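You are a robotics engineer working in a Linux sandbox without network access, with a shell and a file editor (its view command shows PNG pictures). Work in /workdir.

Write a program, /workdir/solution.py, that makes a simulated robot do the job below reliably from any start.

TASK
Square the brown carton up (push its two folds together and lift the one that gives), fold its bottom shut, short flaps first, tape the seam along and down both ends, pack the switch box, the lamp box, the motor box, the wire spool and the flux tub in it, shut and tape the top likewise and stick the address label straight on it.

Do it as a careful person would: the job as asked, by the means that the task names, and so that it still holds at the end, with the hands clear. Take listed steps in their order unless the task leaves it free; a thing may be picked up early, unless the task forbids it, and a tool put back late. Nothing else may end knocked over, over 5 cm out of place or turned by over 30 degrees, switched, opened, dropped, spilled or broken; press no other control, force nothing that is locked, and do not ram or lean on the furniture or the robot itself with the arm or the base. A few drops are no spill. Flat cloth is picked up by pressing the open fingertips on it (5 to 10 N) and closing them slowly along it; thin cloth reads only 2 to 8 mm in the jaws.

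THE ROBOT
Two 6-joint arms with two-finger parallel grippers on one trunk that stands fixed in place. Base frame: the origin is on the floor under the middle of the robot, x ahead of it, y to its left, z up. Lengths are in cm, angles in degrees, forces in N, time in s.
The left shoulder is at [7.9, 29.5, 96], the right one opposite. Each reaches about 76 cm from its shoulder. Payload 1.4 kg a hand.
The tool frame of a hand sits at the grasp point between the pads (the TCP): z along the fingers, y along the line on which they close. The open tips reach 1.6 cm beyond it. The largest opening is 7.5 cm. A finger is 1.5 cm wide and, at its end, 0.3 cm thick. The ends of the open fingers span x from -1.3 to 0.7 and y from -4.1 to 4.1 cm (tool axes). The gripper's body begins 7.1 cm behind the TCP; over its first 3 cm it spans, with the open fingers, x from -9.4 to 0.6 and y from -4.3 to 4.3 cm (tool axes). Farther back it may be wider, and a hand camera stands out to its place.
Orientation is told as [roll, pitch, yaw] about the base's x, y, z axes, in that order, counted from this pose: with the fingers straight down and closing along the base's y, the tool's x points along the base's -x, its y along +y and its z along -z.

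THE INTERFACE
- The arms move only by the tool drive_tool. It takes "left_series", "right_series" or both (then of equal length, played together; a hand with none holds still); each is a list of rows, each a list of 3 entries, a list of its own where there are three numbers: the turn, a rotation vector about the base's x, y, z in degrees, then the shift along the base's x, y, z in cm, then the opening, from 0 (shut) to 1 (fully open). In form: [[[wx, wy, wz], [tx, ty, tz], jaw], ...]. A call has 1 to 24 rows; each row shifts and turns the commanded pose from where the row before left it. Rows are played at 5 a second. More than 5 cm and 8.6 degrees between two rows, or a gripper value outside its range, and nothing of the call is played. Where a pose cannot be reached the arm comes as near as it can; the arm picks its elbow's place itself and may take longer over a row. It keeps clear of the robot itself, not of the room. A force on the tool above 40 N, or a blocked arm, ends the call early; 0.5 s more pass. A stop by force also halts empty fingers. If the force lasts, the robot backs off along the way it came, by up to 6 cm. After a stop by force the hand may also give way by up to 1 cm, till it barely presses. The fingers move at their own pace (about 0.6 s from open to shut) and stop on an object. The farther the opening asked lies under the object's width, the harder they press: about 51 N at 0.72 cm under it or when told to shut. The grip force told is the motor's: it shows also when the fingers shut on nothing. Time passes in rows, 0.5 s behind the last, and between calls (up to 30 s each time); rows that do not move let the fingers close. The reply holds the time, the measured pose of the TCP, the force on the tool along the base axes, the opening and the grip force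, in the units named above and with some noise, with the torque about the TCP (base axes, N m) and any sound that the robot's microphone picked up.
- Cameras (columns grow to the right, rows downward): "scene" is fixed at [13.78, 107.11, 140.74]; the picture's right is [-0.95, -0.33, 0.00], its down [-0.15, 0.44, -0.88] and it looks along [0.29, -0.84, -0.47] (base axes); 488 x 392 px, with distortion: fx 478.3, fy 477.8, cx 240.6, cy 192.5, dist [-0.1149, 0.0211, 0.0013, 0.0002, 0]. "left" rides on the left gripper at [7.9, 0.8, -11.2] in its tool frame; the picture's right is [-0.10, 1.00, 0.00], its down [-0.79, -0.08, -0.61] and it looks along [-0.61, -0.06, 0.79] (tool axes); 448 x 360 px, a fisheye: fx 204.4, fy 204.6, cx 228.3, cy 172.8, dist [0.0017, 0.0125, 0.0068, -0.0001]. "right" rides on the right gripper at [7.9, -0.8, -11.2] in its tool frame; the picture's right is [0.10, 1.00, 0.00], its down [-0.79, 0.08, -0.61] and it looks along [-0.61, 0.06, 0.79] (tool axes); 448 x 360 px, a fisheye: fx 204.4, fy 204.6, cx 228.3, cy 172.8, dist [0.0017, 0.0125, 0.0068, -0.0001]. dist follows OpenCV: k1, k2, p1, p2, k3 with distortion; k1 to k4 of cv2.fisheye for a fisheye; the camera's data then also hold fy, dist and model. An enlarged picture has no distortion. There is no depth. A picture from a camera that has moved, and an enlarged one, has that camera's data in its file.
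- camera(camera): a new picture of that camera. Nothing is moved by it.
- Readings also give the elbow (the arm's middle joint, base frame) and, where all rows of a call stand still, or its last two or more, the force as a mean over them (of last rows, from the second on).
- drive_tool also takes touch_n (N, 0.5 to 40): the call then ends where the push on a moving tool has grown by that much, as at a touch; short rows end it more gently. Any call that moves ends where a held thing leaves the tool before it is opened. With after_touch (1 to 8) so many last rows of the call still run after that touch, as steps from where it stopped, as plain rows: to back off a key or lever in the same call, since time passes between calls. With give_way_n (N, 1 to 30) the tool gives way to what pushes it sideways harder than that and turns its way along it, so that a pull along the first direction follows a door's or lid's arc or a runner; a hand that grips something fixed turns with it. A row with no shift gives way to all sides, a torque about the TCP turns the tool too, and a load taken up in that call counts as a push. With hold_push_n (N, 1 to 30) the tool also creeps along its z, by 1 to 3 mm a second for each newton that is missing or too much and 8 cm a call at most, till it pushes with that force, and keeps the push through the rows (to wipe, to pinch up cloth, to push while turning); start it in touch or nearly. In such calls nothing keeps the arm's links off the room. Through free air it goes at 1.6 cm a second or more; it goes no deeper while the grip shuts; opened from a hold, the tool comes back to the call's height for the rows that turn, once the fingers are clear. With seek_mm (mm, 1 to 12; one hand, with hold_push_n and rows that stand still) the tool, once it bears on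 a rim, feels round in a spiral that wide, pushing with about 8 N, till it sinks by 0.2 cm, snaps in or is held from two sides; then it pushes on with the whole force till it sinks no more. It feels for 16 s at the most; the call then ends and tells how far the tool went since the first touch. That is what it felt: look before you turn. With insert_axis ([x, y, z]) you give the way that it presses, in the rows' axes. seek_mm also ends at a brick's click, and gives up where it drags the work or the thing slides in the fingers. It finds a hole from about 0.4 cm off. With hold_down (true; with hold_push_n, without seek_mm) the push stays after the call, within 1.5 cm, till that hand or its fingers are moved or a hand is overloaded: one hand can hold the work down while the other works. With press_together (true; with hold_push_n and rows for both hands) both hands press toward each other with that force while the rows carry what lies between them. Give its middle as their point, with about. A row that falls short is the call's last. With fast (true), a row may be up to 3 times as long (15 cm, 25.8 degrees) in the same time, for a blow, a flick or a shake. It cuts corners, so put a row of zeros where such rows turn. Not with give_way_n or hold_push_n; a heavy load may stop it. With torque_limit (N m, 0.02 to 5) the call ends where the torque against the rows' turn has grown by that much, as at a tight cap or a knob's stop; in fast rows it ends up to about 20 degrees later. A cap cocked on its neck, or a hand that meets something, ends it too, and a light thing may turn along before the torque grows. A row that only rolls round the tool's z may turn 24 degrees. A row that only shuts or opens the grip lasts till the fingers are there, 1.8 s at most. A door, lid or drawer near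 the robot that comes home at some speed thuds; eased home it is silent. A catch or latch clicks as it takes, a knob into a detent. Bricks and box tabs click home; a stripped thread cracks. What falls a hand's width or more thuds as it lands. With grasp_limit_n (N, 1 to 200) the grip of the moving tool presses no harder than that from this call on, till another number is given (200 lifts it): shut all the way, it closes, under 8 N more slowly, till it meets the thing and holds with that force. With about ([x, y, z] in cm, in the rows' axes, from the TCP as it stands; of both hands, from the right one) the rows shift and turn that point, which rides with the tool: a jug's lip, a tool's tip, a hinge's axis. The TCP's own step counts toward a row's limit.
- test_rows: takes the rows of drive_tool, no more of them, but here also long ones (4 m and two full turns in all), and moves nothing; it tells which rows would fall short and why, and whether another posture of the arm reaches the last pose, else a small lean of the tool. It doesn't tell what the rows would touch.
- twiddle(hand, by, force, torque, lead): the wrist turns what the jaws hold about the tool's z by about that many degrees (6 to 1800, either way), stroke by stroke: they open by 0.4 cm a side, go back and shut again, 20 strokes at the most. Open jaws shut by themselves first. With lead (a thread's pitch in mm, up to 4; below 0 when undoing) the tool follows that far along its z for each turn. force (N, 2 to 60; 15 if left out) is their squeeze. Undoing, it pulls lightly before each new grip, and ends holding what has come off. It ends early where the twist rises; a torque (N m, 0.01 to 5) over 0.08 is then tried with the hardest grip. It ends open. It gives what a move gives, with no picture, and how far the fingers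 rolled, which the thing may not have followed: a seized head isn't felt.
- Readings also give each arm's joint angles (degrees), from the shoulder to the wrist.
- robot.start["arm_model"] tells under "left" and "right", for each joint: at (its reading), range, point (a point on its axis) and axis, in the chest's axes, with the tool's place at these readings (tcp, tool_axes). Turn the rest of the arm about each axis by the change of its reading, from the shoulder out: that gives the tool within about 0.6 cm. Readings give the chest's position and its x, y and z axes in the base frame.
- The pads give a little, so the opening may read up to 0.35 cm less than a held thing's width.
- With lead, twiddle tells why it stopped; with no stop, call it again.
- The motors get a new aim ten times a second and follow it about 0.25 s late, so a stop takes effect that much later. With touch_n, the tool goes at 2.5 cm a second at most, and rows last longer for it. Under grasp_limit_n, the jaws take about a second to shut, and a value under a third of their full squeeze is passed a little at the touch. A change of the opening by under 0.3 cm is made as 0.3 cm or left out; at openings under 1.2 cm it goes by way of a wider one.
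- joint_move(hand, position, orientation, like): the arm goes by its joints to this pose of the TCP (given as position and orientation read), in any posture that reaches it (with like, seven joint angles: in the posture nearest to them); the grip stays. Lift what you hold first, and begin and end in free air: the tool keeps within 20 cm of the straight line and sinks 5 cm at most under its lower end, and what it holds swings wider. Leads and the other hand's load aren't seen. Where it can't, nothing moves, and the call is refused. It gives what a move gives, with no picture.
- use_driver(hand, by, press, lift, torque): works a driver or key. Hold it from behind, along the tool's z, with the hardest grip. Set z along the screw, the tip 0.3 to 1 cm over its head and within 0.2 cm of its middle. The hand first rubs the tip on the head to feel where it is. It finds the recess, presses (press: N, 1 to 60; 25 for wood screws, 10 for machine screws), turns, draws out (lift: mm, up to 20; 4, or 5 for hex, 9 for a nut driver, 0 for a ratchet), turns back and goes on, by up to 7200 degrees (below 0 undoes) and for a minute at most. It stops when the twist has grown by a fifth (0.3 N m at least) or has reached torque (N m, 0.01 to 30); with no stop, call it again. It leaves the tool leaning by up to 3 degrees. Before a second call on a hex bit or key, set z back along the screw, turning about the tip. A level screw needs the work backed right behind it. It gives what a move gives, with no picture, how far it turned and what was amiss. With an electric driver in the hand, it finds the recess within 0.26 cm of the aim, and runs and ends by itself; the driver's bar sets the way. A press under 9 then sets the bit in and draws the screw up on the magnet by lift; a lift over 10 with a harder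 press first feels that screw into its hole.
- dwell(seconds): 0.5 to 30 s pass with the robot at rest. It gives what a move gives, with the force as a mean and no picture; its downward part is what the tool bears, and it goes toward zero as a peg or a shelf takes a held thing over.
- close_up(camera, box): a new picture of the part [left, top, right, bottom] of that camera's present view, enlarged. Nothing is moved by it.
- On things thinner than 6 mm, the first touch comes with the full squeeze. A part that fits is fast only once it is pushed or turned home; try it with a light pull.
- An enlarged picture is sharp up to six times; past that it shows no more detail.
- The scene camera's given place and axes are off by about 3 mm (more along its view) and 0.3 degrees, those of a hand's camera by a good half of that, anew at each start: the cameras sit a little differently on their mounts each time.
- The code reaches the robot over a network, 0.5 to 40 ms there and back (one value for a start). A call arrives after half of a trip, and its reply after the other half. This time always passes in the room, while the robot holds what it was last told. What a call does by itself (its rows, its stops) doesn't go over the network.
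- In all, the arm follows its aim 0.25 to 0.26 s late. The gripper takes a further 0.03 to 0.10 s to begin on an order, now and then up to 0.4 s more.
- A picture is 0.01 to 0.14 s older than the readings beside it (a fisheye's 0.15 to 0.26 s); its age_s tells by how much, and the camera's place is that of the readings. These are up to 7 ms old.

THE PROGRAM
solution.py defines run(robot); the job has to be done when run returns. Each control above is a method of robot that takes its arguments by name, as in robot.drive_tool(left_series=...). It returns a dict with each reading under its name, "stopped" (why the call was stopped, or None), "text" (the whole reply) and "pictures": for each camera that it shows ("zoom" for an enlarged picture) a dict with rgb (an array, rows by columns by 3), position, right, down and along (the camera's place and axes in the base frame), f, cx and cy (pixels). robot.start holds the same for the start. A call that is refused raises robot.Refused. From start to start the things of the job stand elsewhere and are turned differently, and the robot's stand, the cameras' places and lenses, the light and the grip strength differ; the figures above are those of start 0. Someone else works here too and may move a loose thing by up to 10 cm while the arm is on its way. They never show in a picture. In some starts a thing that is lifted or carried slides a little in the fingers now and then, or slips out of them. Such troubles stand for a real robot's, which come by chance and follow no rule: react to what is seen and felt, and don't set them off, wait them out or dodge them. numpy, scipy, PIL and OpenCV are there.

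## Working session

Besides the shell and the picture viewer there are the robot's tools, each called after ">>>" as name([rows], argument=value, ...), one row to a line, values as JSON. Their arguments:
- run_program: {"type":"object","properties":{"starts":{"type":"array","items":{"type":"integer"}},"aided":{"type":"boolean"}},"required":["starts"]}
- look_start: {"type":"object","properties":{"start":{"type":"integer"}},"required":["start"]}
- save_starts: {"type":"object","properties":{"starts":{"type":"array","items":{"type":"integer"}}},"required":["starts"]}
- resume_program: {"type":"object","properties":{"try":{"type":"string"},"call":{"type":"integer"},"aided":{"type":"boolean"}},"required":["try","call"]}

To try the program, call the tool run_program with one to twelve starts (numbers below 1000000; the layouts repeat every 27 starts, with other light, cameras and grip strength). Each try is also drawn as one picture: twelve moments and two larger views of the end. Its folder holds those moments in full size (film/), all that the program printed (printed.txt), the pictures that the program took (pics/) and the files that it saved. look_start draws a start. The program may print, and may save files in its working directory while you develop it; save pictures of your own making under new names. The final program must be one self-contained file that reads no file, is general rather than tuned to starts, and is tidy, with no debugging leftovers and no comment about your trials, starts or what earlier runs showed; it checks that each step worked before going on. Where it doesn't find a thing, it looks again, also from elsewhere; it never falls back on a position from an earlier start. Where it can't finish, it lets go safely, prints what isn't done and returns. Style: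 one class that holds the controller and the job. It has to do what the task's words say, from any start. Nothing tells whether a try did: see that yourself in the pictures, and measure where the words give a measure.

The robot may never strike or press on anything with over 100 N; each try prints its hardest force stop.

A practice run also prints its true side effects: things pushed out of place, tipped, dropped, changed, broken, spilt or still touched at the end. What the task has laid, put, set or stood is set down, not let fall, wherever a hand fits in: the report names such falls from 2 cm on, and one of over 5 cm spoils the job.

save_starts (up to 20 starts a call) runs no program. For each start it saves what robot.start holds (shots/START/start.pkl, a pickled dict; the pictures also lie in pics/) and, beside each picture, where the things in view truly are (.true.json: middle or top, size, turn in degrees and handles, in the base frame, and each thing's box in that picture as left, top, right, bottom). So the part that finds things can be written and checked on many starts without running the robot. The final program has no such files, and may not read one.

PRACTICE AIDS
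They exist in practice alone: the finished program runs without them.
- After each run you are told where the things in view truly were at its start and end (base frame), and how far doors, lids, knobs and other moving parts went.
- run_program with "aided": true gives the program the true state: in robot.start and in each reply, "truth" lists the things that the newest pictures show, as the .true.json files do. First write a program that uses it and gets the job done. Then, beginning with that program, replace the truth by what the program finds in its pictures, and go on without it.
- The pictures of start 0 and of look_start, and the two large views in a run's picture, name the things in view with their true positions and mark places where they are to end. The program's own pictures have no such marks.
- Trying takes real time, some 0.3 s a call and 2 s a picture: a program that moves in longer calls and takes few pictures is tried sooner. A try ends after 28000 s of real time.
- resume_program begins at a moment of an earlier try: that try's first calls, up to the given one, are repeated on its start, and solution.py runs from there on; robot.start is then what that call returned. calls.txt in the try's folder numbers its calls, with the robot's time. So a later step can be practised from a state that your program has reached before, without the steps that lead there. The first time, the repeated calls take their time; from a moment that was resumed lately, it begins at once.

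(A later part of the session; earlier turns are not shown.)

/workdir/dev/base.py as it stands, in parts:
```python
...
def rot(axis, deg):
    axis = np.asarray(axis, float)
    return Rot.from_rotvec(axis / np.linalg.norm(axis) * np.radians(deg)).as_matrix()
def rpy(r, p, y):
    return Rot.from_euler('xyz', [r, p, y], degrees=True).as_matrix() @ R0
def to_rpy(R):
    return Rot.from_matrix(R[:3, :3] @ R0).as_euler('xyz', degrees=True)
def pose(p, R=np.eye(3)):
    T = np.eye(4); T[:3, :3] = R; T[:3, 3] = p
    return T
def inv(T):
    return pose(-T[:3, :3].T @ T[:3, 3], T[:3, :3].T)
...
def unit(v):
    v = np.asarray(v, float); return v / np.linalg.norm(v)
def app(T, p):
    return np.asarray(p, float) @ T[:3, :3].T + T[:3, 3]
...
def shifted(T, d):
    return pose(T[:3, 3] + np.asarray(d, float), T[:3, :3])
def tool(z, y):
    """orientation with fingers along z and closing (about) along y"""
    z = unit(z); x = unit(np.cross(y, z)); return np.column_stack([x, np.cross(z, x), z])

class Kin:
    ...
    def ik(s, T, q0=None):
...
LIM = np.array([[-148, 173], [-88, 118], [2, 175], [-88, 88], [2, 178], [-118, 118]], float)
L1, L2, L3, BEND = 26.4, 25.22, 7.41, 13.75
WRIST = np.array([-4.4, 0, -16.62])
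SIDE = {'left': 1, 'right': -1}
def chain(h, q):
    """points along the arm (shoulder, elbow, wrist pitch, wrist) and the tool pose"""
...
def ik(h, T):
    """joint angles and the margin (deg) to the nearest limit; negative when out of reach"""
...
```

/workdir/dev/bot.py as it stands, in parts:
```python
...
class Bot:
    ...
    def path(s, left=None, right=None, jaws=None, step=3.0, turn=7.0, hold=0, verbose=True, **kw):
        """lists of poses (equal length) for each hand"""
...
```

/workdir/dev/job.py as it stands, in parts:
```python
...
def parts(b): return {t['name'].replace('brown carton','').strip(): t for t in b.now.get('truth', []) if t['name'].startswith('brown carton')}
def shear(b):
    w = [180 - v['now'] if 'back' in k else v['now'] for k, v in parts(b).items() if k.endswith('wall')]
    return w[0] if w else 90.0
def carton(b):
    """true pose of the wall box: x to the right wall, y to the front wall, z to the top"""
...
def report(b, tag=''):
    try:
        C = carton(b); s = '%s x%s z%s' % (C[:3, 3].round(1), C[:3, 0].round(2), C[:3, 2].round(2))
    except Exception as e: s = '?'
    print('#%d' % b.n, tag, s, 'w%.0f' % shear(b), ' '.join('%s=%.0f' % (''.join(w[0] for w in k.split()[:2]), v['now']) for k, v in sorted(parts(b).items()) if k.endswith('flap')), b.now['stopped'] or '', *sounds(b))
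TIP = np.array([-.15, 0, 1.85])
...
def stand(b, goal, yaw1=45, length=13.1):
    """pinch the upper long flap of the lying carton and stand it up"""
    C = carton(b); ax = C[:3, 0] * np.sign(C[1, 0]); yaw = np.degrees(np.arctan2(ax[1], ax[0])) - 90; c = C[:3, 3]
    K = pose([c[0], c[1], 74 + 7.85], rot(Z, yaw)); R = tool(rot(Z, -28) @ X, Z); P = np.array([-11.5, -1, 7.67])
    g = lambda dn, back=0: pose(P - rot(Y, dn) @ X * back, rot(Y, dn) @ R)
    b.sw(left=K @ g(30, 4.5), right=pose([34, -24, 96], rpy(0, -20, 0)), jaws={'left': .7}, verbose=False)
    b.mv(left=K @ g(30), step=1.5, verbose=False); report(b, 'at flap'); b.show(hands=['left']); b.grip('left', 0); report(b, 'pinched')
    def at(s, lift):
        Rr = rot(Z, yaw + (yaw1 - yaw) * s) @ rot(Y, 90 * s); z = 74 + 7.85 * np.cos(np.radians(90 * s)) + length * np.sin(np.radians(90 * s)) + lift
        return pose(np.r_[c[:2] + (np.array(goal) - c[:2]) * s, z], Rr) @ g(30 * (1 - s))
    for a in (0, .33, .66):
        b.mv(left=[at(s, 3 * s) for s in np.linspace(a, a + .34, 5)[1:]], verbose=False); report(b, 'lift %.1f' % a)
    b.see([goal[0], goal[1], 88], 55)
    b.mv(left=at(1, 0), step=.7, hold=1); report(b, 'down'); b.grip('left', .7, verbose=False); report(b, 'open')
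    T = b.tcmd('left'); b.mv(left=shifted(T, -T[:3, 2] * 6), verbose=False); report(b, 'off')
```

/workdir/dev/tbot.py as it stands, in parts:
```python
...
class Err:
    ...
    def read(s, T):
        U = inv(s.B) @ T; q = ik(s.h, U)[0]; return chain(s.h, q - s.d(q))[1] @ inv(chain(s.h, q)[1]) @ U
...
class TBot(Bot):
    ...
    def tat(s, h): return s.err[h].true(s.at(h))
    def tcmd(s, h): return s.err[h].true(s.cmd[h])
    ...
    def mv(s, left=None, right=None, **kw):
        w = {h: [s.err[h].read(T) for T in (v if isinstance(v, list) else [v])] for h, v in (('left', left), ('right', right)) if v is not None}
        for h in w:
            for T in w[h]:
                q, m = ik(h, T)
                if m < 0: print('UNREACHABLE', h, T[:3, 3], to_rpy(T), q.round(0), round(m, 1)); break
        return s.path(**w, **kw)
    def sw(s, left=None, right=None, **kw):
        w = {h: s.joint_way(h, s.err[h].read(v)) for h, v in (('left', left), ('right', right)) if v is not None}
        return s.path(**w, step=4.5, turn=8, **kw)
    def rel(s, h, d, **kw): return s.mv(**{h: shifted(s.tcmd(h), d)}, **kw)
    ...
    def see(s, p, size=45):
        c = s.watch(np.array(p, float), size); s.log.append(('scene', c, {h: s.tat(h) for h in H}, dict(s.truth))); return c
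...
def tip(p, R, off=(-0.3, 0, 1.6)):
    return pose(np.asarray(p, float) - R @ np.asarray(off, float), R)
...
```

>>> resume_program(try="031_start1", call=37, aided=true)

```text
start 1: the program ran to its end; ended at 74 s after 13 calls; force stops 0; side effects: parcel goods was pushed out of place; parcel gun was pushed out of place; parcel back bottom is still touched; picture: runs/035_start1/film.png
truly, at the start (base frame, cm): brown carton middle [52.3, 15.6, 74.2], turned -91.0 degrees; switch box middle [48.6, 40.3, 75.6], turned -82.0 degrees; brown carton inside top [47.3, 15.6, 81.8], turned -91.0 degrees; lamp box middle [56.7, 44.7, 75.7], turned 7.0 degrees; motor box middle [56.8, 37.1, 76.1], turned 2.0 degrees; wire spool middle [40.8, 43.7, 75.8], turned 95.0 degrees; flux tub middle [41.6, 35.7, 76.3], turned -85.0 degrees; address label middle [60.3, -36.1, 81.5], turned -87.0 degrees; brown carton back bottom flap middle [42.8, 0.7, 75.1], turned to 0.0 degrees (shut 90.0, open 0.0); brown carton front bottom flap middle [42.9, 15.7, 74.2], turned to 0.0 degrees (shut 90.0, open 0.0); brown carton left bottom flap middle [43.3, 18.7, 74.8], turned to 0.0 degrees (shut 90.0, open 0.0); brown carton back wall middle [52.1, 0.6, 75.1], turned to 178.0 degrees (shut 90.0, open 0.0); brown carton left wall middle [52.3, 18.6, 74.8], turned to 2.0 degrees (shut 90.0, open 0.0); order tray middle [49.1, 40.3, 74.6], turned -85.0 degrees; blue tape gun middle [51.7, -18.1, 76.9], turned 11.0 degrees; brown carton back top flap middle [61.5, 0.5, 75.1], turned to 0.0 degrees (shut 90.0, open 0.0)
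truly, at the end (base frame, cm): brown carton middle [43.6, 5.0, 86.2], turned -46.0 degrees; switch box middle [48.7, 51.7, 75.6], turned -81.0 degrees; lamp box middle [56.6, 58.8, 75.7], turned 5.0 degrees; motor box middle [56.1, 54.8, 76.1], turned 3.0 degrees; wire spool middle [40.9, 54.9, 75.8], turned 96.0 degrees; flux tub middle [41.7, 47.5, 76.3], turned -73.0 degrees; address label middle [60.3, -36.1, 81.5], turned -87.0 degrees; brown carton back bottom flap middle [54.8, 7.4, 100.0], turned to 1.5 degrees (shut 90.0, open 0.0); brown carton left bottom flap middle [40.7, 12.9, 97.2], turned to 0.0 degrees (shut 90.0, open 0.0); brown carton front bottom flap middle [41.2, 2.6, 95.0], turned to 0.2 degrees (shut 90.0, open 0.0); brown carton left wall middle [43.0, 15.1, 88.8], turned to 66.2 degrees (shut 90.0, open 0.0); brown carton back wall middle [57.2, 9.8, 91.3], turned to 113.8 degrees (shut 90.0, open 0.0); brown carton right bottom flap middle [55.6, -2.6, 97.1], turned to -1.4 degrees (shut 90.0, open 0.0); brown carton right wall middle [57.8, -0.3, 88.7], turned to 66.2 degrees (shut 90.0, open 0.0); brown carton left top flap middle [45.3, 17.4, 80.4], turned to -0.9 degrees (shut 90.0, open 0.0); brown carton back top flap middle [59.6, 12.2, 82.5], turned to 0.0 degrees (shut 90.0, open 0.0)
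truly, parts that move: brown carton back bottom flap turns from 90 (shut) to 0 (open) degrees: 0 at the start, -4.6 to 5.1 on the way, 1.5 at the end; brown carton front bottom flap turns from 90 (shut) to 0 (open) degrees: 0 at the start, 0 to 0.2 on the way, 0.2 at the end; brown carton left bottom flap turns from 90 (shut) to 0 (open) degrees: 0 at the start, 0 to 0 on the way, 0 at the end; brown carton back wall turns from 90 (shut) to 0 (open) degrees: 178 at the start, 95.2 to 178 on the way, 113.8 at the end; brown carton left wall turns from 90 (shut) to 0 (open) degrees: 2 at the start, 2 to 84.8 on the way, 66.2 at the end; brown carton back top flap turns from 90 (shut) to 0 (open) degrees: 0 at the start, 0 to 0 on the way, 0 at the end; brown carton right wall turns from 90 (shut) to 0 (open) degrees: 84.8 at the start, 46.3 to 84.8 on the way, 66.2 at the end; brown carton right bottom flap turns from 90 (shut) to 0 (open) degrees: 0 at the start, -1.4 to 0 on the way, -1.4 at the end
#2  [44.5 12.6 81.9] x[ 0.01 -1.   -0.  ] z[1.   0.01 0.  ] w85 bb=0 bt=0 lb=0 lt=0 rb=0 rt=0 
#4 at flap [45.8  9.5 80.7] x[ 0.02 -1.   -0.  ] z[1.   0.02 0.  ] w58 bb=2 bt=0 fb=0 lb=0 lt=0 rb=0 
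#4 t63  l [32.8 11.4 89.6] [  63.  -14. -115.] e [-0.2 -0.1  0.1] [-0. -0. -0.] F [ 0.2 -0.1  4.1] w 5.21 
#5 t65  l [33.  11.3 89.9] [  64.  -14. -115.] e [-0.1 -0.1  0.4] [-0. -1. -0.] F [-0.8  0.7  1.2] w 0.28 
#5 pinched [47.1  9.4 81.4] x[ 0.08 -1.   -0.  ] z[ 1.    0.08 -0.03] w65 bb=-4 bt=0 fb=0 lb=0 lt=0 rb=0 
#6 lift 0.0 [47.3  6.7 86.8] x[ 0.36 -0.93 -0.01] z[ 0.8   0.31 -0.51] w68 bb=-5 bt=0 fb=0 lb=0 rb=0 
#7 lift 0.3 [48.3  5.5 89. ] x[ 0.58 -0.82 -0.04] z[ 0.48  0.37 -0.8 ] w69 bb=-4 bt=0 fb=0 lb=0 rb=0 
#8 lift 0.7 [50.7  6.1 88.2] x[ 0.7  -0.71 -0.  ] z[ 0.23  0.23 -0.94] w56 bb=1 bt=0 fb=0 lb=0 rb=0 
#10 t71  l [ 52.1   7.8 102.6] [  7. -37. -49.] e [ 3.  -0.9  4. ] [ -3. -11.  -0.] F [ 2.9 -1.3  6.8] w 0.21 
#10 down [51.8  5.8 87.8] x[ 0.7  -0.71 -0.  ] z[ 0.16  0.16 -0.97] w46 bb=5 bt=0 fb=0 lb=0 rb=-1 
#11 open [50.3  6.7 88.7] x[ 0.69 -0.72 -0.  ] z[ 0.28  0.27 -0.92] w63 bb=2 bt=0 fb=0 lb=0 rb=-1 
#12 off [50.4  7.4 88.7] x[ 0.7  -0.72 -0.  ] z[ 0.26  0.25 -0.93] w66 bb=2 fb=0 lb=0 lt=-1 rb=-1 
#13  [50.4  7.4 88.7] x[ 0.69 -0.72 -0.  ] z[ 0.26  0.25 -0.93] w66 bb=2 fb=0 lb=0 lt=-1 rb=-1
```

```bash
cd /workdir; cat > dev/plan.py <<'EOF'
from base import *
def spin(k, deg):
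    """stack of rotations about the base axis k"""
    a = np.radians(np.asarray(deg, float)); R = np.zeros(a.shape + (3, 3)); i, j = (k + 1) % 3, (k + 2) % 3
    R[..., k, k] = 1; R[..., i, i] = R[..., j, j] = np.cos(a); R[..., j, i] = np.sin(a); R[..., i, j] = -np.sin(a)
    return R
def links(h, Q):
    sg = SIDE[h]; Q = np.asarray(Q, float); Rb = spin(2, -sg * Q[..., 0])
    P0 = np.array([6, 30 * sg, 96.0]) + 2 * Rb[..., 0]
    P1 = P0 + L1 * (Rb @ spin(1, Q[..., 1]))[..., 2]
    P2 = P1 + L2 * (Rb @ spin(1, Q[..., 1] + Q[..., 2] - BEND))[..., 2]
    Rd = Rb @ spin(1, Q[..., 1] + Q[..., 2] + Q[..., 3]); P3 = P2 + L3 * Rd[..., 2]
    R = Rd @ spin(0, -sg * (Q[..., 4] - 90)) @ spin(2, -sg * Q[..., 5])
    return P0, P1, P2, P3, Rd, R
def hand_balls(h, w):
    B = []
    for s in (-1, 1):
        for x, z, r in ((.2, 1.55, .3), (-.5, 1.55, .3), (.2, .6, .35), (-1.4, .6, .35), (.2, -.6, .45), (-1.2, -.6, .45), (-2.5, -.6, .45), (0, -2, .65), (-1.8, -2, .65), (-3.4, -2, .65),
                        (-.3, -3.6, .95), (-2.7, -3.6, .95), (-4.7, -3.6, .95), (-.5, -5.3, 1.2), (-3.3, -5.3, 1.2), (-6, -5.3, 1.2), (-9, -6.2, 1.2)):
            B.append((x, s * (w / 2 + r * .8), z, r))
    B += [(x, y, -7.5, 1.35) for x in (-8.3, -5.7, -3.1, -.6) for y in (-3.15, 0, 3.15)] + [(-4.4, 0, z, 3) for z in (-10.5, -13.5, -16.6)]
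    return np.array(B + [(8.6, .8 * SIDE[h], -12, 1.8)] + [(x, .5 * SIDE[h], -12, .8) for x in (.5, 2.3, 4.1, 5.9)])
def hull(h, Q, balls):
    """centres (..., n, 3) and radii of the balls that cover the arm and the hand"""
    P0, P1, P2, P3, Rd, R = links(h, Q)
    hand = P3[..., None, :] + (balls[:, :3] - WRIST) @ np.swapaxes(R, -1, -2)
    arm = [P3 - 4.6 * Rd[..., 0], (P2 + P3) / 2] + [P2 + (P1 - P2) * s for s in np.linspace(0, 1, 7)] + [P1 + (P0 - P1) * s for s in np.linspace(.2, 1, 5)]
    return np.concatenate([hand, np.stack(arm, -2)], -2), np.r_[balls[:, 3], 3.6, 3.3, 3.6, [3.3] * 5, 4.8, [3.6] * 4, 4.5]
def box_gap(P, T, half):
    d = np.abs(app(inv(T), P)) - half
    return np.linalg.norm(np.maximum(d, 0), axis=-1) + np.minimum(d.max(-1), 0)
FIXED = [(pose([1, 0, 83]), np.array([13.5, 48, 3])), (pose([-7, 0, 120]), np.array([3, 3, 40])), (pose([70, 0, 70]), np.array([50, 100, 4]))]
def gaps(h, Q, balls, boxes, other=None):
    P, r = hull(h, Q, balls); n = len(balls)
    g = np.min([(box_gap(P, T, half) - r).min(-1) for T, half in boxes], 0)
    g = np.minimum(g, (np.linalg.norm(P[..., :n, None, :] - P[..., None, -5:, :], axis=-1) - r[:n, None] - r[-5:]).min((-1, -2)) + 1)
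    if other is not None:
        big = r > .6; O, ro = other; O = O[ro > .6]; ro = ro[ro > .6]
        g = np.minimum(g, (np.linalg.norm(P[..., big, None, :] - O, axis=-1) - r[big, None] - ro).min((-1, -2)) - 1)
    return g
def route(h, a, b, gap, want=2.5, seed=0):
    """joint path from a to b that keeps clear, or None"""
    rng = np.random.default_rng(seed); ga, gb = gap(np.array([a, b])); weight = np.array([1, 1, .8, .45, .4, .25])
    def line(p, q): return p + (q - p) * np.linspace(0, 1, int(np.abs((q - p) * weight).max() / 1.5) + 2)[:, None]
    def clear(p, q):
        Q = line(p, q); far = lambda e: np.linalg.norm((Q - e) * weight, axis=1)
        need = np.minimum(want, np.minimum(ga - .35 + .12 * far(a), gb - .35 + .12 * far(b)))
        return (gap(Q[::4]) >= need[::4]).all() and (gap(Q) >= need).all()
    if clear(a, b): return [a, b]
    trees = [[(a, None)], [(b, None)]]
    for n in range(500):
        mine, theirs = trees[n % 2], trees[1 - n % 2]; s = rng.random()
        q = np.clip(a + (b - a) * s + [0, -8, 0, 0, 0, 0] + rng.normal(size=6) * [10, 14, 16, 16, 14, 14] * (1 + n / 200), LIM[:, 0] + 5, LIM[:, 1] - 5)
        near = lambda tree: sorted(tree, key=lambda k: np.linalg.norm((k[0] - q) * weight))
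        k = near(mine)[0]; d = np.linalg.norm((q - k[0]) * weight); q = k[0] + (q - k[0]) * min(1, rng.uniform(6, 25) / d)
        if not clear(k[0], q): continue
        mine.append((q, k))
        for m in near(theirs)[:2]:
            if clear(q, m[0]):
                def back(k): return [] if k is None else back(k[1]) + [k[0]]
                way = back(mine[-1]) + back(m)[::-1]; way = way[::-1] if n % 2 else way; i = 0
                while i < len(way) - 2:
                    j = next(j for j in range(len(way) - 1, i, -1) if j == i + 1 or clear(way[i], way[j])); way = way[:i + 1] + way[j:]; i += 1
                return way
    return None
EOF
cat >> dev/job.py <<'EOF'
from plan import *
def plates(b):
    """boxes of the carton's walls and flaps, from the truth"""
    C = carton(b); t = parts(b); th = np.radians(shear(b)); s = np.array([np.cos(th), -np.sin(th), 0]); out = []
    for name, mid, along, hl in (('front', -s * 7.67, X, 10.85), ('back', s * 7.67, -X, 10.85), ('left', -X * 10.67, -s, 7.85), ('right', X * 10.67, s, 7.85)):
        n = np.cross(Z, along); W = C @ pose(mid, np.column_stack([along, n, Z])); out.append((W, np.array([hl, .18, 5.6])))
        for end, e in (('top', 1), ('bottom', -1)):
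            k = '%s %s flap' % (name, end); a = b.truth.get('brown carton ' + k, {}).get('now', 0)
            out.append((W @ pose(Z * e * (5.6 if hl > 10 else 5.2), rot(X, e * a)) @ pose(Z * e * 3.75), np.array([hl - .6, .18, 3.75])))
    return out
def scene_boxes(b):
    out = list(FIXED)
    for n, up in (('order tray', 4.3), ('blue tape gun', 5.9), ('label feeder', 7.6)):
        if n in b.truth and not (n == 'blue tape gun' and getattr(b, 'gun', None) is not None):
            t = b.truth[n]; out.append((pose([t['centre'][0], t['centre'][1], 74], rot(Z, t['yaw'])), np.array([t['size'][0] / 2, t['size'][1] / 2, up])))
    return out
GUN_BALLS = np.array([(x, -1.85, 0, 1.8) for x in (-14, -11, -8, -5, -2)] + [(3.6 + 2.4 * np.cos(a), .95 + 2.4 * np.sin(a), z, 3) for a in np.arange(6) * 1.047 for z in (0,)] + [(x, y, z, 1.4) for x, y in ((14.1, -5), (12.5, -3.3), (10, -3.5)) for z in (-1.6, 1.4)])
def my_balls(b, h):
    B = hand_balls(h, b.jaw[h] * 7.5)
    if h == 'right' and getattr(b, 'gun', None) is not None: B = np.vstack([B, np.c_[app(inv(b.gun), GUN_BALLS[:, :3]), GUN_BALLS[:, 3]]])
    return B
def gap_of(b, h, boxes=None):
    o = H[1 - H.index(h)]; other = hull(o, ik(o, b.tat(o))[0], my_balls(b, o)); boxes = scene_boxes(b) + (plates(b) if boxes is None else boxes); B = my_balls(b, h)
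    return lambda Q: gaps(h, Q, B, boxes, other)
def transit(b, h, T, jaw=None, boxes=None, wrap=None):
    if jaw is not None: b.jaw[h] = jaw
    a = ik(h, b.tat(h))[0]; q, m = ik(h, T); gap = gap_of(b, h, boxes); t0 = time.time()
    way = route(h, a, q, gap) if m > 0 else None
    if way is None: raise RuntimeError('no route %s margin %.0f q %s gaps %s' % (h, m, q.round(0), gap(np.array([a, q]))))
    poses = [chain(h, p + (r - p) * s)[1] for p, r in zip(way, way[1:]) for s in np.linspace(0, 1, int(np.abs(r - p).max() / 4) + 2)[1:]]
    b.mv(**{h: [wrap(P) for P in poses] if wrap else poses}, step=4.5, turn=8, verbose=False)
    if len(way) > 2: print('   route', h, len(way), '%.1fs' % (time.time() - t0))
EOF
python3 - <<'EOF'
s=open('/workdir/dev/job.py').read()
s=s.replace("""    b.sw(left=K @ g(30, 4.5), right=pose([34, -24, 96], rpy(0, -20, 0)), jaws={'left': .7}, verbose=False)
""","""    transit(b, 'right', pose([34, -24, 96], rpy(0, -20, 0))); transit(b, 'left', K @ g(22, 6), jaw=.7)
""").replace("g(30)","g(22)").replace("g(30 * (1 - s))","g(22 * (1 - s))").replace("P = np.array([-11.5, -1, 7.67])","P = np.array([-11, -1, 7.67])")
open('/workdir/dev/job.py','w').write(s)
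EOF
cat > t.py <<'EOF'
import sys; sys.path.insert(0,'/workdir/dev')
from job import *
K=pose([44.5,12.6,81.85]); R = tool(rot(Z, -28) @ X, Z); P = np.array([-11, -1, 7.67])
g = lambda dn, back=0: pose(P - rot(Y, dn) @ X * back, rot(Y, dn) @ R)
boxes=FIXED+[(K@pose([0,0,7.67]),np.array([13.1,10.85,.2])),(K@pose([0,10.67,0]),np.array([13.1,.2,7.85])),(K@pose([0,-10.67,0]),np.array([13.1,.2,7.85]))]
B=hand_balls('left',5.2); gap=lambda Q:gaps('left',Q,B,boxes)
a=ik('left',pose([36,34,96],rpy(-20,-20,0)))[0]
for back in (0,4,6):
    q,m=ik('left',K@g(22,back)); t=time.time(); w=route('left',a,q,gap); print(q,m,gap(q),w and len(w),time.time()-t)
EOF
python3 t.py
```

```text
[ 50.41   4.18 171.24 -64.9  109.37 -72.18] 3.757447678489285 1.500516688386857 None 0.48121142387390137
[ 60.27 -10.25 174.26 -51.89 118.56 -68.26] 0.7388591082373352 1.682859257474897 4 0.01767444610595703
[ 66.11 -18.04 174.67 -43.13 123.94 -65.62] 0.33036826564645594 2.954722631096492 4 0.0174252986907959
```

```bash
cd /workdir; cat > solution.py <<'EOF'
import sys; sys.path.insert(0,'/workdir/dev')
from job import *
def run(robot):
    b=TBot(robot,1); b.see([42,8,80],60); report(b)
    transit(b,'right',pose([34,-28,96],rpy(0,-20,0)))
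    R=rpy(-40,-10,0); transit(b,'left',tip([44.5,27,75.5],R,TIP),jaw=0); b.mv(left=tip([44.5,14,75.5],R,TIP),step=1.5); b.rel('left',[0,4,2],verbose=False); report(b,'pushed')
    stand(b,(43,4)); b.see([42,4,86],55); report(b)
EOF
```

```text
(no output)
```

>>> resume_program(try="031_start1", call=37, aided=true)

```text
start 1: the program ran to its end; ended at 90 s after 19 calls; force stops 0; side effects: parcel goods was pushed out of place; parcel gun was pushed out of place; picture: runs/036_start1/film.png
truly, at the start (base frame, cm): brown carton middle [52.3, 15.6, 74.2], turned -91.0 degrees; switch box middle [48.6, 40.3, 75.6], turned -82.0 degrees; brown carton inside top [47.3, 15.6, 81.8], turned -91.0 degrees; lamp box middle [56.7, 44.7, 75.7], turned 7.0 degrees; motor box middle [56.8, 37.1, 76.1], turned 2.0 degrees; wire spool middle [40.8, 43.7, 75.8], turned 95.0 degrees; flux tub middle [41.6, 35.7, 76.3], turned -85.0 degrees; address label middle [60.3, -36.1, 81.5], turned -87.0 degrees; brown carton back bottom flap middle [42.8, 0.7, 75.1], turned to 0.0 degrees (shut 90.0, open 0.0); brown carton front bottom flap middle [42.9, 15.7, 74.2], turned to 0.0 degrees (shut 90.0, open 0.0); brown carton left bottom flap middle [43.3, 18.7, 74.8], turned to 0.0 degrees (shut 90.0, open 0.0); brown carton back wall middle [52.1, 0.6, 75.1], turned to 178.0 degrees (shut 90.0, open 0.0); brown carton left wall middle [52.3, 18.6, 74.8], turned to 2.0 degrees (shut 90.0, open 0.0); order tray middle [49.1, 40.3, 74.6], turned -85.0 degrees; blue tape gun middle [51.7, -18.1, 76.9], turned 11.0 degrees; brown carton back top flap middle [61.5, 0.5, 75.1], turned to 0.0 degrees (shut 90.0, open 0.0)
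truly, at the end (base frame, cm): brown carton middle [36.5, 0.8, 87.1], turned -45.0 degrees; switch box middle [48.7, 51.7, 75.6], turned -81.0 degrees; lamp box middle [56.6, 58.8, 75.7], turned 5.0 degrees; motor box middle [56.1, 54.8, 76.1], turned 3.0 degrees; wire spool middle [40.9, 54.9, 75.8], turned 96.0 degrees; flux tub middle [41.7, 47.5, 76.3], turned -73.0 degrees; address label middle [60.3, -36.1, 81.5], turned -87.0 degrees; brown carton back bottom flap middle [49.9, 8.5, 96.5], turned to -2.8 degrees (shut 90.0, open 0.0); brown carton left bottom flap middle [35.6, 12.2, 96.1], turned to 0.0 degrees (shut 90.0, open 0.0); brown carton front bottom flap middle [36.5, 0.8, 96.5], turned to 0.2 degrees (shut 90.0, open 0.0); brown carton right bottom flap middle [50.6, -3.0, 96.1], turned to 0.0 degrees (shut 90.0, open 0.0); brown carton back wall middle [49.8, 8.4, 87.1], turned to 105.8 degrees (shut 90.0, open 0.0); brown carton left wall middle [35.6, 12.2, 87.1], turned to 74.2 degrees (shut 90.0, open 0.0); brown carton right wall middle [50.6, -3.0, 87.1], turned to 74.2 degrees (shut 90.0, open 0.0); brown carton back top flap middle [49.8, 8.4, 77.8], turned to -0.0 degrees (shut 90.0, open 0.0); brown carton left top flap middle [35.6, 12.2, 78.2], turned to 0.0 degrees (shut 90.0, open 0.0)
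truly, parts that move: brown carton back bottom flap turns from 90 (shut) to 0 (open) degrees: 0 at the start, -16.2 to 1.4 on the way, -2.8 at the end; brown carton front bottom flap turns from 90 (shut) to 0 (open) degrees: 0 at the start, 0 to 0.2 on the way, 0.2 at the end; brown carton left bottom flap turns from 90 (shut) to 0 (open) degrees: 0 at the start, 0 to 0 on the way, 0 at the end; brown carton back wall turns from 90 (shut) to 0 (open) degrees: 178 at the start, 95.2 to 178 on the way, 105.8 at the end; brown carton left wall turns from 90 (shut) to 0 (open) degrees: 2 at the start, 2 to 84.8 on the way, 74.2 at the end; brown carton back top flap turns from 90 (shut) to 0 (open) degrees: 0 at the start, 0 to 0 on the way, -0 at the end; brown carton right wall turns from 90 (shut) to 0 (open) degrees: 84.8 at the start, 66.4 to 84.8 on the way, 74.2 at the end; brown carton right bottom flap turns from 90 (shut) to 0 (open) degrees: 0 at the start, 0 to 0 on the way, 0 at the end
#2  [44.5 12.6 81.9] x[ 0.01 -1.   -0.  ] z[1.   0.01 0.  ] w85 bb=0 bt=0 lb=0 lt=0 rb=0 rt=0 
#5 t66  l [44.  15.4 76.9] [-40. -10.  -0.] e [-0.1  0.2 -0. ] [0. 0. 0.] F [ 2.7  1.2 -1.8] w 0.0 
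#6 pushed [44.8  1.9 81.6] x[ 0.04 -1.   -0.  ] z[ 1.    0.04 -0.  ] w74 bb=0 fb=0 ft=0 lb=0 lt=0 rb=0 
   route left 5 11.0s
#10 at flap [44.8  2.  81.6] x[ 0.04 -1.   -0.  ] z[1.   0.04 0.  ] w74 bb=0 bt=0 fb=0 lb=0 rb=0 
#10 t79  l [33.7  0.6 89.5] [  70.  -10. -114.] e [-0.1  0.1  0. ] [ 0. -0. -0.] F [-0.9  0.9  1.3] w 5.21 
#11 t81  l [34.   0.1 90.5] [  73.  -10. -115.] e [ 0.2 -0.5  1. ] [-1. -2. -1.] F [0.7 0.1 1. ] w 0.28 
#11 pinched [44.8  2.4 81.5] x[ 0.04 -1.   -0.01] z[ 1.    0.04 -0.04] w66 bb=-16 bt=0 fb=0 lb=0 rb=0 
#12 lift 0.0 [42.5  2.8 87.6] x[ 0.3  -0.96 -0.01] z[ 0.76  0.24 -0.6 ] w70 bb=-6 bt=0 fb=0 lb=0 rb=0 
#13 lift 0.3 [42.9  3.4 90.5] x[ 0.52 -0.86 -0.02] z[ 0.41  0.26 -0.88] w74 bb=-6 bt=0 fb=0 lb=0 rb=0 
#14 lift 0.7 [43.6  5.1 88.2] x[ 0.71 -0.71 -0.01] z[ 0.08  0.1  -0.99] w74 bb=-6 bt=0 fb=0 lb=0 rb=0 
#16 t87  l [49.   9.  98.8] [  1. -29. -46.] e [-0.1  0.2  0.7] [ 0. -1.  0.] F [ 1.9 -0.2  3.3] w 0.24 
#16 down [43.2  4.6 87.2] x[ 0.7  -0.71  0.01] z[ 0. -0. -1.] w74 bb=1 bt=-0 fb=0 lb=0 rb=0 
#17 open [43.1  4.6 87.1] x[ 0.71 -0.71 -0.  ] z[ 0.  0. -1.] w74 bb=-3 bt=-0 fb=0 lb=0 rb=0 
#18 off [43.1  4.6 87.1] x[ 0.71 -0.71 -0.  ] z[ 0.  0. -1.] w74 bb=-3 bt=-0 fb=0 lb=0 rb=0 
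#19  [43.1  4.6 87.1] x[ 0.71 -0.71 -0.  ] z[ 0.  0. -1.] w74 bb=-3 bt=-0 fb=0 lb=0 rb=0
```

```bash
cd /workdir; cat >> dev/plan.py <<'EOF'
def angles(h, p, R):
    """joint angles for stacks of tool places, and the margin to the nearest limit"""
    sg = SIDE[h]; W = p + R @ WRIST - [6, 30 * sg, 96.0]; az = np.degrees(np.arctan2(W[..., 1], W[..., 0])); M = spin(2, -az) @ R
    pitch = np.arctan2(M[..., 0, 2], M[..., 2, 2]); pitch = np.where(pitch < -1, pitch + 2 * np.pi, pitch)
    r = np.hypot(W[..., 0], W[..., 1]) - 2 - L3 * np.sin(pitch); z = W[..., 2] - L3 * np.cos(pitch); D = np.hypot(r, z)
    e = np.arccos(np.clip((D * D - L1 * L1 - L2 * L2) / (2 * L1 * L2), -1, 1)); a = np.arctan2(r, z) - np.arctan2(L2 * np.sin(e), L1 + L2 * np.cos(e))
    Q = np.stack([-sg * az, np.degrees(a), np.degrees(e) + BEND, np.degrees(pitch - a - e) - BEND, 90 + sg * np.degrees(np.arcsin(np.clip(M[..., 1, 2], -1, 1))), -sg * np.degrees(np.arctan2(M[..., 1, 0], M[..., 1, 1]))], -1)
    return Q, np.minimum(np.minimum(Q - LIM[:, 0], LIM[:, 1] - Q).min(-1), 4 * (L1 + L2 - D))
def leanings(most=60, step=10):
    t = np.arange(-most, most + 1, step); a, b, c = [v.ravel() for v in np.meshgrid(t, t, np.arange(-180, 180, 15))]; k = np.hypot(a, b) <= most
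    return Rot.from_rotvec(np.radians(np.c_[a, b, 0 * a][k])).as_matrix() @ spin(2, c[k]) @ R0
LEANINGS = leanings()
def choose(h, points, gap, like=None, Rs=LEANINGS, off=np.array([-.15, 0, 1.85])):
    """the orientation that serves best at all these fingertip places; gap: list of functions"""
    Q, m = angles(h, np.asarray(points)[:, None] - Rs @ off, Rs); m = m.min(0); k = np.flatnonzero(m > 4)
    if not len(k): raise RuntimeError('no pose')
    g = np.min([f(q[k]) for f, q in zip(gap, Q)], 0); s = np.minimum(m[k], 25) / 10 + np.minimum(g, 2) * 2 + np.minimum(g, 4) * .2 + (like(Rs[k]) if like else 0)
    i = s.argmax(); print('   choose', h, to_rpy(Rs[k[i]]).round(0), 'z', Rs[k[i]][:, 2].round(2), 'margin %.0f gap %.1f' % (m[k[i]], g[i]))
    return Rs[k[i]]
EOF
cat >> dev/job.py <<'EOF'
def rim(b):
    """frame at the middle of the upper rim: x along the seam to the right end, z up; the names of the flaps at -x, +x, -y, +y; their hinge frames"""
    C = carton(b); e = np.sign(C[2, 2]); x = C[:3, 0] * np.sign(C[0, 0] - C[1, 0]); x = unit(x * [1, 1, 0]); S = pose(C[:3, 3] + Z * 5.6, np.column_stack([x, np.cross(Z, x), Z]))
    th = np.radians(shear(b)); s = np.array([np.cos(th), -np.sin(th), 0]); F = {}
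    for name, mid, along in (('front', -s * 7.67, X), ('back', s * 7.67, -X), ('left', -X * 10.67, -s), ('right', X * 10.67, s)):
        p = app(C, mid) + Z * (5.6 if name in ('front', 'back') else 5.2); n = C[:3, :3] @ np.cross(Z, along); n = unit(n * np.sign(n @ (p - C[:3, 3])) * [1, 1, 0]); l = app(inv(S), p)
        key = ('L' if l[0] < 0 else 'R') if name in ('left', 'right') else ('N' if l[1] < 0 else 'F')
        F[key] = ('brown carton %s %s flap' % (name, 'top' if e > 0 else 'bottom'), p - n * .17, n)
    return S, F
def on_flap(F, a, r, out=0.):
    t = np.radians(a); _, p, n = F
    return p + r * (Z * np.cos(t) - n * np.sin(t)) + (.35 + out) * (n * np.cos(t) + Z * np.sin(t))
def with_angles(b, **kw):
    """boxes of the carton with these flaps at these angles, a little further in"""
    S, F = rim(b); keep = {k: b.truth.get(F[k][0], {}) for k in kw}
    for k, a in kw.items(): b.truth[F[k][0]] = {'now': a}
    out = plates(b)
    for k in kw: b.truth[F[k][0]] = keep[k]
    return out
def free_gap(b, h, boxes, w=0, other=False):
    B = hand_balls(h, w); B = B[B[:, 2] < 0]; boxes = scene_boxes(b) + boxes; o = H[1 - H.index(h)]
    O = hull(o, ik(o, b.tat(o))[0], my_balls(b, o)) if other else None
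    return lambda Q: gaps(h, Q, B, boxes, O)
def fold_pair(b, keys, upto, r=6.0, steps=(20, 40, 60)):
    S, F = rim(b); R = {}
    for h, k in zip(H, keys):
        an = [0, upto / 2, upto]; n = F[k][2]
        R[h] = choose(h, [on_flap(F[k], a, r, 2 * (a == 0)) for a in an], [free_gap(b, h, with_angles(b, **{j: a + 12 for j in keys})) for a in an], like=lambda Rs: -3 * np.abs(Rs[:, :, 2] @ n + .45))
    for h, k in zip(H, keys): transit(b, h, tip(on_flap(F[k], 0, r, 2.5), R[h], TIP), jaw=0)
    def go(an):
        b.mv(**{h: [tip(on_flap(F[k], a, r, .3), R[h], TIP) for a in an] for h, k in zip(H, keys)}, step=1, verbose=False)
    a0 = 0
    for a in list(steps) + [upto]:
        go(np.linspace(a0, a, 3)); a0 = a; report(b, 'fold %d' % a); print('      ', *[b.F(h) for h in H], *[(app(b.tat(h), TIP) - on_flap(F[k], a, r, .3)).round(1) for h, k in zip(H, keys)])
    b.see(S[:3, 3], 45)
    go(np.linspace(upto, 20, 8)); report(b, 'back')
    b.mv(**{h: shifted(b.tcmd(h), F[k][2] * 4 + Z * 2) for h, k in zip(H, keys)}, verbose=False); report(b, 'off')
EOF
cat > solution.py <<'EOF'
import sys; sys.path.insert(0,'/workdir/dev')
from job import *
def run(robot):
    b=TBot(robot,1); b.see([42,4,86],70); report(b)
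    fold_pair(b,'LR',90); b.see([42,4,90],45)
EOF
tail -3 runs/036_start1/calls.txt
```

```text
54 89.1 s drive_tool
55 90.0 s drive_tool
56 90.1 s close_up
```

>>> resume_program(try="036_start1", call=55, aided=true)

```text
start 1: the program ran to its end; ended at 106 s after 12 calls; force stops 0; side effects: parcel goods was pushed out of place; parcel gun was pushed out of place; picture: runs/037_start1/film.png
truly, at the start (base frame, cm): brown carton middle [52.3, 15.6, 74.2], turned -91.0 degrees; switch box middle [48.6, 40.3, 75.6], turned -82.0 degrees; brown carton inside top [47.3, 15.6, 81.8], turned -91.0 degrees; lamp box middle [56.7, 44.7, 75.7], turned 7.0 degrees; motor box middle [56.8, 37.1, 76.1], turned 2.0 degrees; wire spool middle [40.8, 43.7, 75.8], turned 95.0 degrees; flux tub middle [41.6, 35.7, 76.3], turned -85.0 degrees; address label middle [60.3, -36.1, 81.5], turned -87.0 degrees; brown carton back bottom flap middle [42.8, 0.7, 75.1], turned to 0.0 degrees (shut 90.0, open 0.0); brown carton front bottom flap middle [42.9, 15.7, 74.2], turned to 0.0 degrees (shut 90.0, open 0.0); brown carton left bottom flap middle [43.3, 18.7, 74.8], turned to 0.0 degrees (shut 90.0, open 0.0); brown carton back wall middle [52.1, 0.6, 75.1], turned to 178.0 degrees (shut 90.0, open 0.0); brown carton left wall middle [52.3, 18.6, 74.8], turned to 2.0 degrees (shut 90.0, open 0.0); order tray middle [49.1, 40.3, 74.6], turned -85.0 degrees; blue tape gun middle [51.7, -18.1, 76.9], turned 11.0 degrees; brown carton back top flap middle [61.5, 0.5, 75.1], turned to 0.0 degrees (shut 90.0, open 0.0)
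truly, at the end (base frame, cm): brown carton middle [36.2, -3.6, 87.1], turned -18.0 degrees; switch box middle [48.7, 51.7, 75.6], turned -81.0 degrees; lamp box middle [56.6, 58.8, 75.7], turned 5.0 degrees; motor box middle [56.1, 54.8, 76.1], turned 3.0 degrees; wire spool middle [40.9, 54.9, 75.8], turned 96.0 degrees; flux tub middle [41.7, 47.5, 76.3], turned -73.0 degrees; address label middle [60.3, -36.1, 81.5], turned -87.0 degrees; brown carton right bottom flap middle [51.3, -1.1, 96.1], turned to 1.5 degrees (shut 90.0, open 0.0); brown carton left bottom flap middle [31.2, 5.4, 96.1], turned to 1.4 degrees (shut 90.0, open 0.0); brown carton back bottom flap middle [46.5, 8.2, 96.5], turned to -5.4 degrees (shut 90.0, open 0.0); brown carton right wall middle [51.4, -1.2, 87.1], turned to 65.7 degrees (shut 90.0, open 0.0); brown carton left wall middle [31.1, 5.5, 87.1], turned to 65.7 degrees (shut 90.0, open 0.0); brown carton front bottom flap middle [36.2, -3.7, 96.5], turned to -1.4 degrees (shut 90.0, open 0.0); brown carton back wall middle [46.4, 7.9, 87.1], turned to 114.3 degrees (shut 90.0, open 0.0); brown carton right top flap middle [51.4, -1.2, 78.2], turned to 0.0 degrees (shut 90.0, open 0.0); brown carton left top flap middle [31.1, 5.5, 78.2], turned to 0.0 degrees (shut 90.0, open 0.0)
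truly, parts that move: brown carton back bottom flap turns from 90 (shut) to 0 (open) degrees: 0 at the start, -16.2 to 1.3 on the way, -5.4 at the end; brown carton front bottom flap turns from 90 (shut) to 0 (open) degrees: 0 at the start, -6.6 to 0.2 on the way, -1.4 at the end; brown carton left bottom flap turns from 90 (shut) to 0 (open) degrees: 0 at the start, 0 to 13.3 on the way, 1.4 at the end; brown carton back wall turns from 90 (shut) to 0 (open) degrees: 178 at the start, 95.2 to 178 on the way, 114.3 at the end; brown carton left wall turns from 90 (shut) to 0 (open) degrees: 2 at the start, 2 to 84.8 on the way, 65.7 at the end; brown carton back top flap turns from 90 (shut) to 0 (open) degrees: 0 at the start, 0 to 0 on the way, 0 at the end; brown carton right wall turns from 90 (shut) to 0 (open) degrees: 84.8 at the start, 46.7 to 84.8 on the way, 65.7 at the end; brown carton right bottom flap turns from 90 (shut) to 0 (open) degrees: 0 at the start, 0 to 13 on the way, 1.5 at the end
#2  [43.3  4.8 87.1] x[ 0.71 -0.71 -0.  ] z[ 0.  0. -1.] w72 bb=-3 bt=0 fb=0 lb=0 lt=0 rb=0 
   choose left [-13. -19. -28.] z [ 0.17 -0.34 -0.92] margin 25 gap 2.6
   choose right [-18. -32.  65.] z [ 0.49  0.33 -0.81] margin 23 gap 1.7
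   route left 3 4.5s
#5 fold 20 [42.4  4.  87.1] x[ 0.8 -0.6 -0. ] z[ 0.  0. -1.] w70 bb=-3 fb=0 lb=6 lt=0 rb=7 rt=0 
       [-4.2  2.5 -1.3] [4.3 0.4 1.8] [-0.5  0.6  0.3] [ 0.7 -0.7  0.5]
#6 fold 40 [41.7  3.2 87.1] x[ 0.89 -0.45  0.  ] z[ 0.  0. -1.] w60 bb=-3 fb=-3 lb=10 lt=0 rb=11 rt=0 
       [-0.8  1.9  4.6] [ 0.2 -4.1 -0.9] [-0.9  0.9  0.8] [ 1.5 -1.2  1.2]
#7 fold 60 [41.5  2.8 87.1] x[ 0.95 -0.32  0.  ] z[-0. -0. -1.] w51 bb=-6 fb=-7 lb=13 lt=0 rb=13 rt=0 
       [-3.8  4.   5.5] [ 3.2 -1.2  5.2] [-0.9  1.   1.5] [ 2.4 -1.3  2.6]
   SHORT ['right hand out of reach, approached as far as the arm can: row 2 (row 2: the arm would meet the other arm; short by 0.5 cm and 0.0 degrees)']
#8 fold 90 [41.3  2.2 87.1] x[ 0.97 -0.24  0.  ] z[-0. -0. -1.] w47 bb=-10 fb=-2 lb=5 lt=0 rb=13 rt=0 
       [-2.5  2.3  2.4] [ 3.3 -1.9  3. ] [-1.2  1.5  3.7] [ 3.  -2.2  5.5]
#10 back [41.6  2.2 87.3] x[ 0.98 -0.21  0.02] z[ 0.01 -0.02 -1.  ] w50 bb=-10 fb=-1 lb=4 lt=0 rb=4 rt=0 stopped in row 2 (left hand): the arm was blocked (arm near the other arm); the commanded pose is now the measured one
#11 off [41.3  2.1 87.1] x[ 0.95 -0.31 -0.  ] z[-0. -0. -1.] w66 bb=-5 fb=-1 lb=1 lt=0 rb=2 rt=0
```

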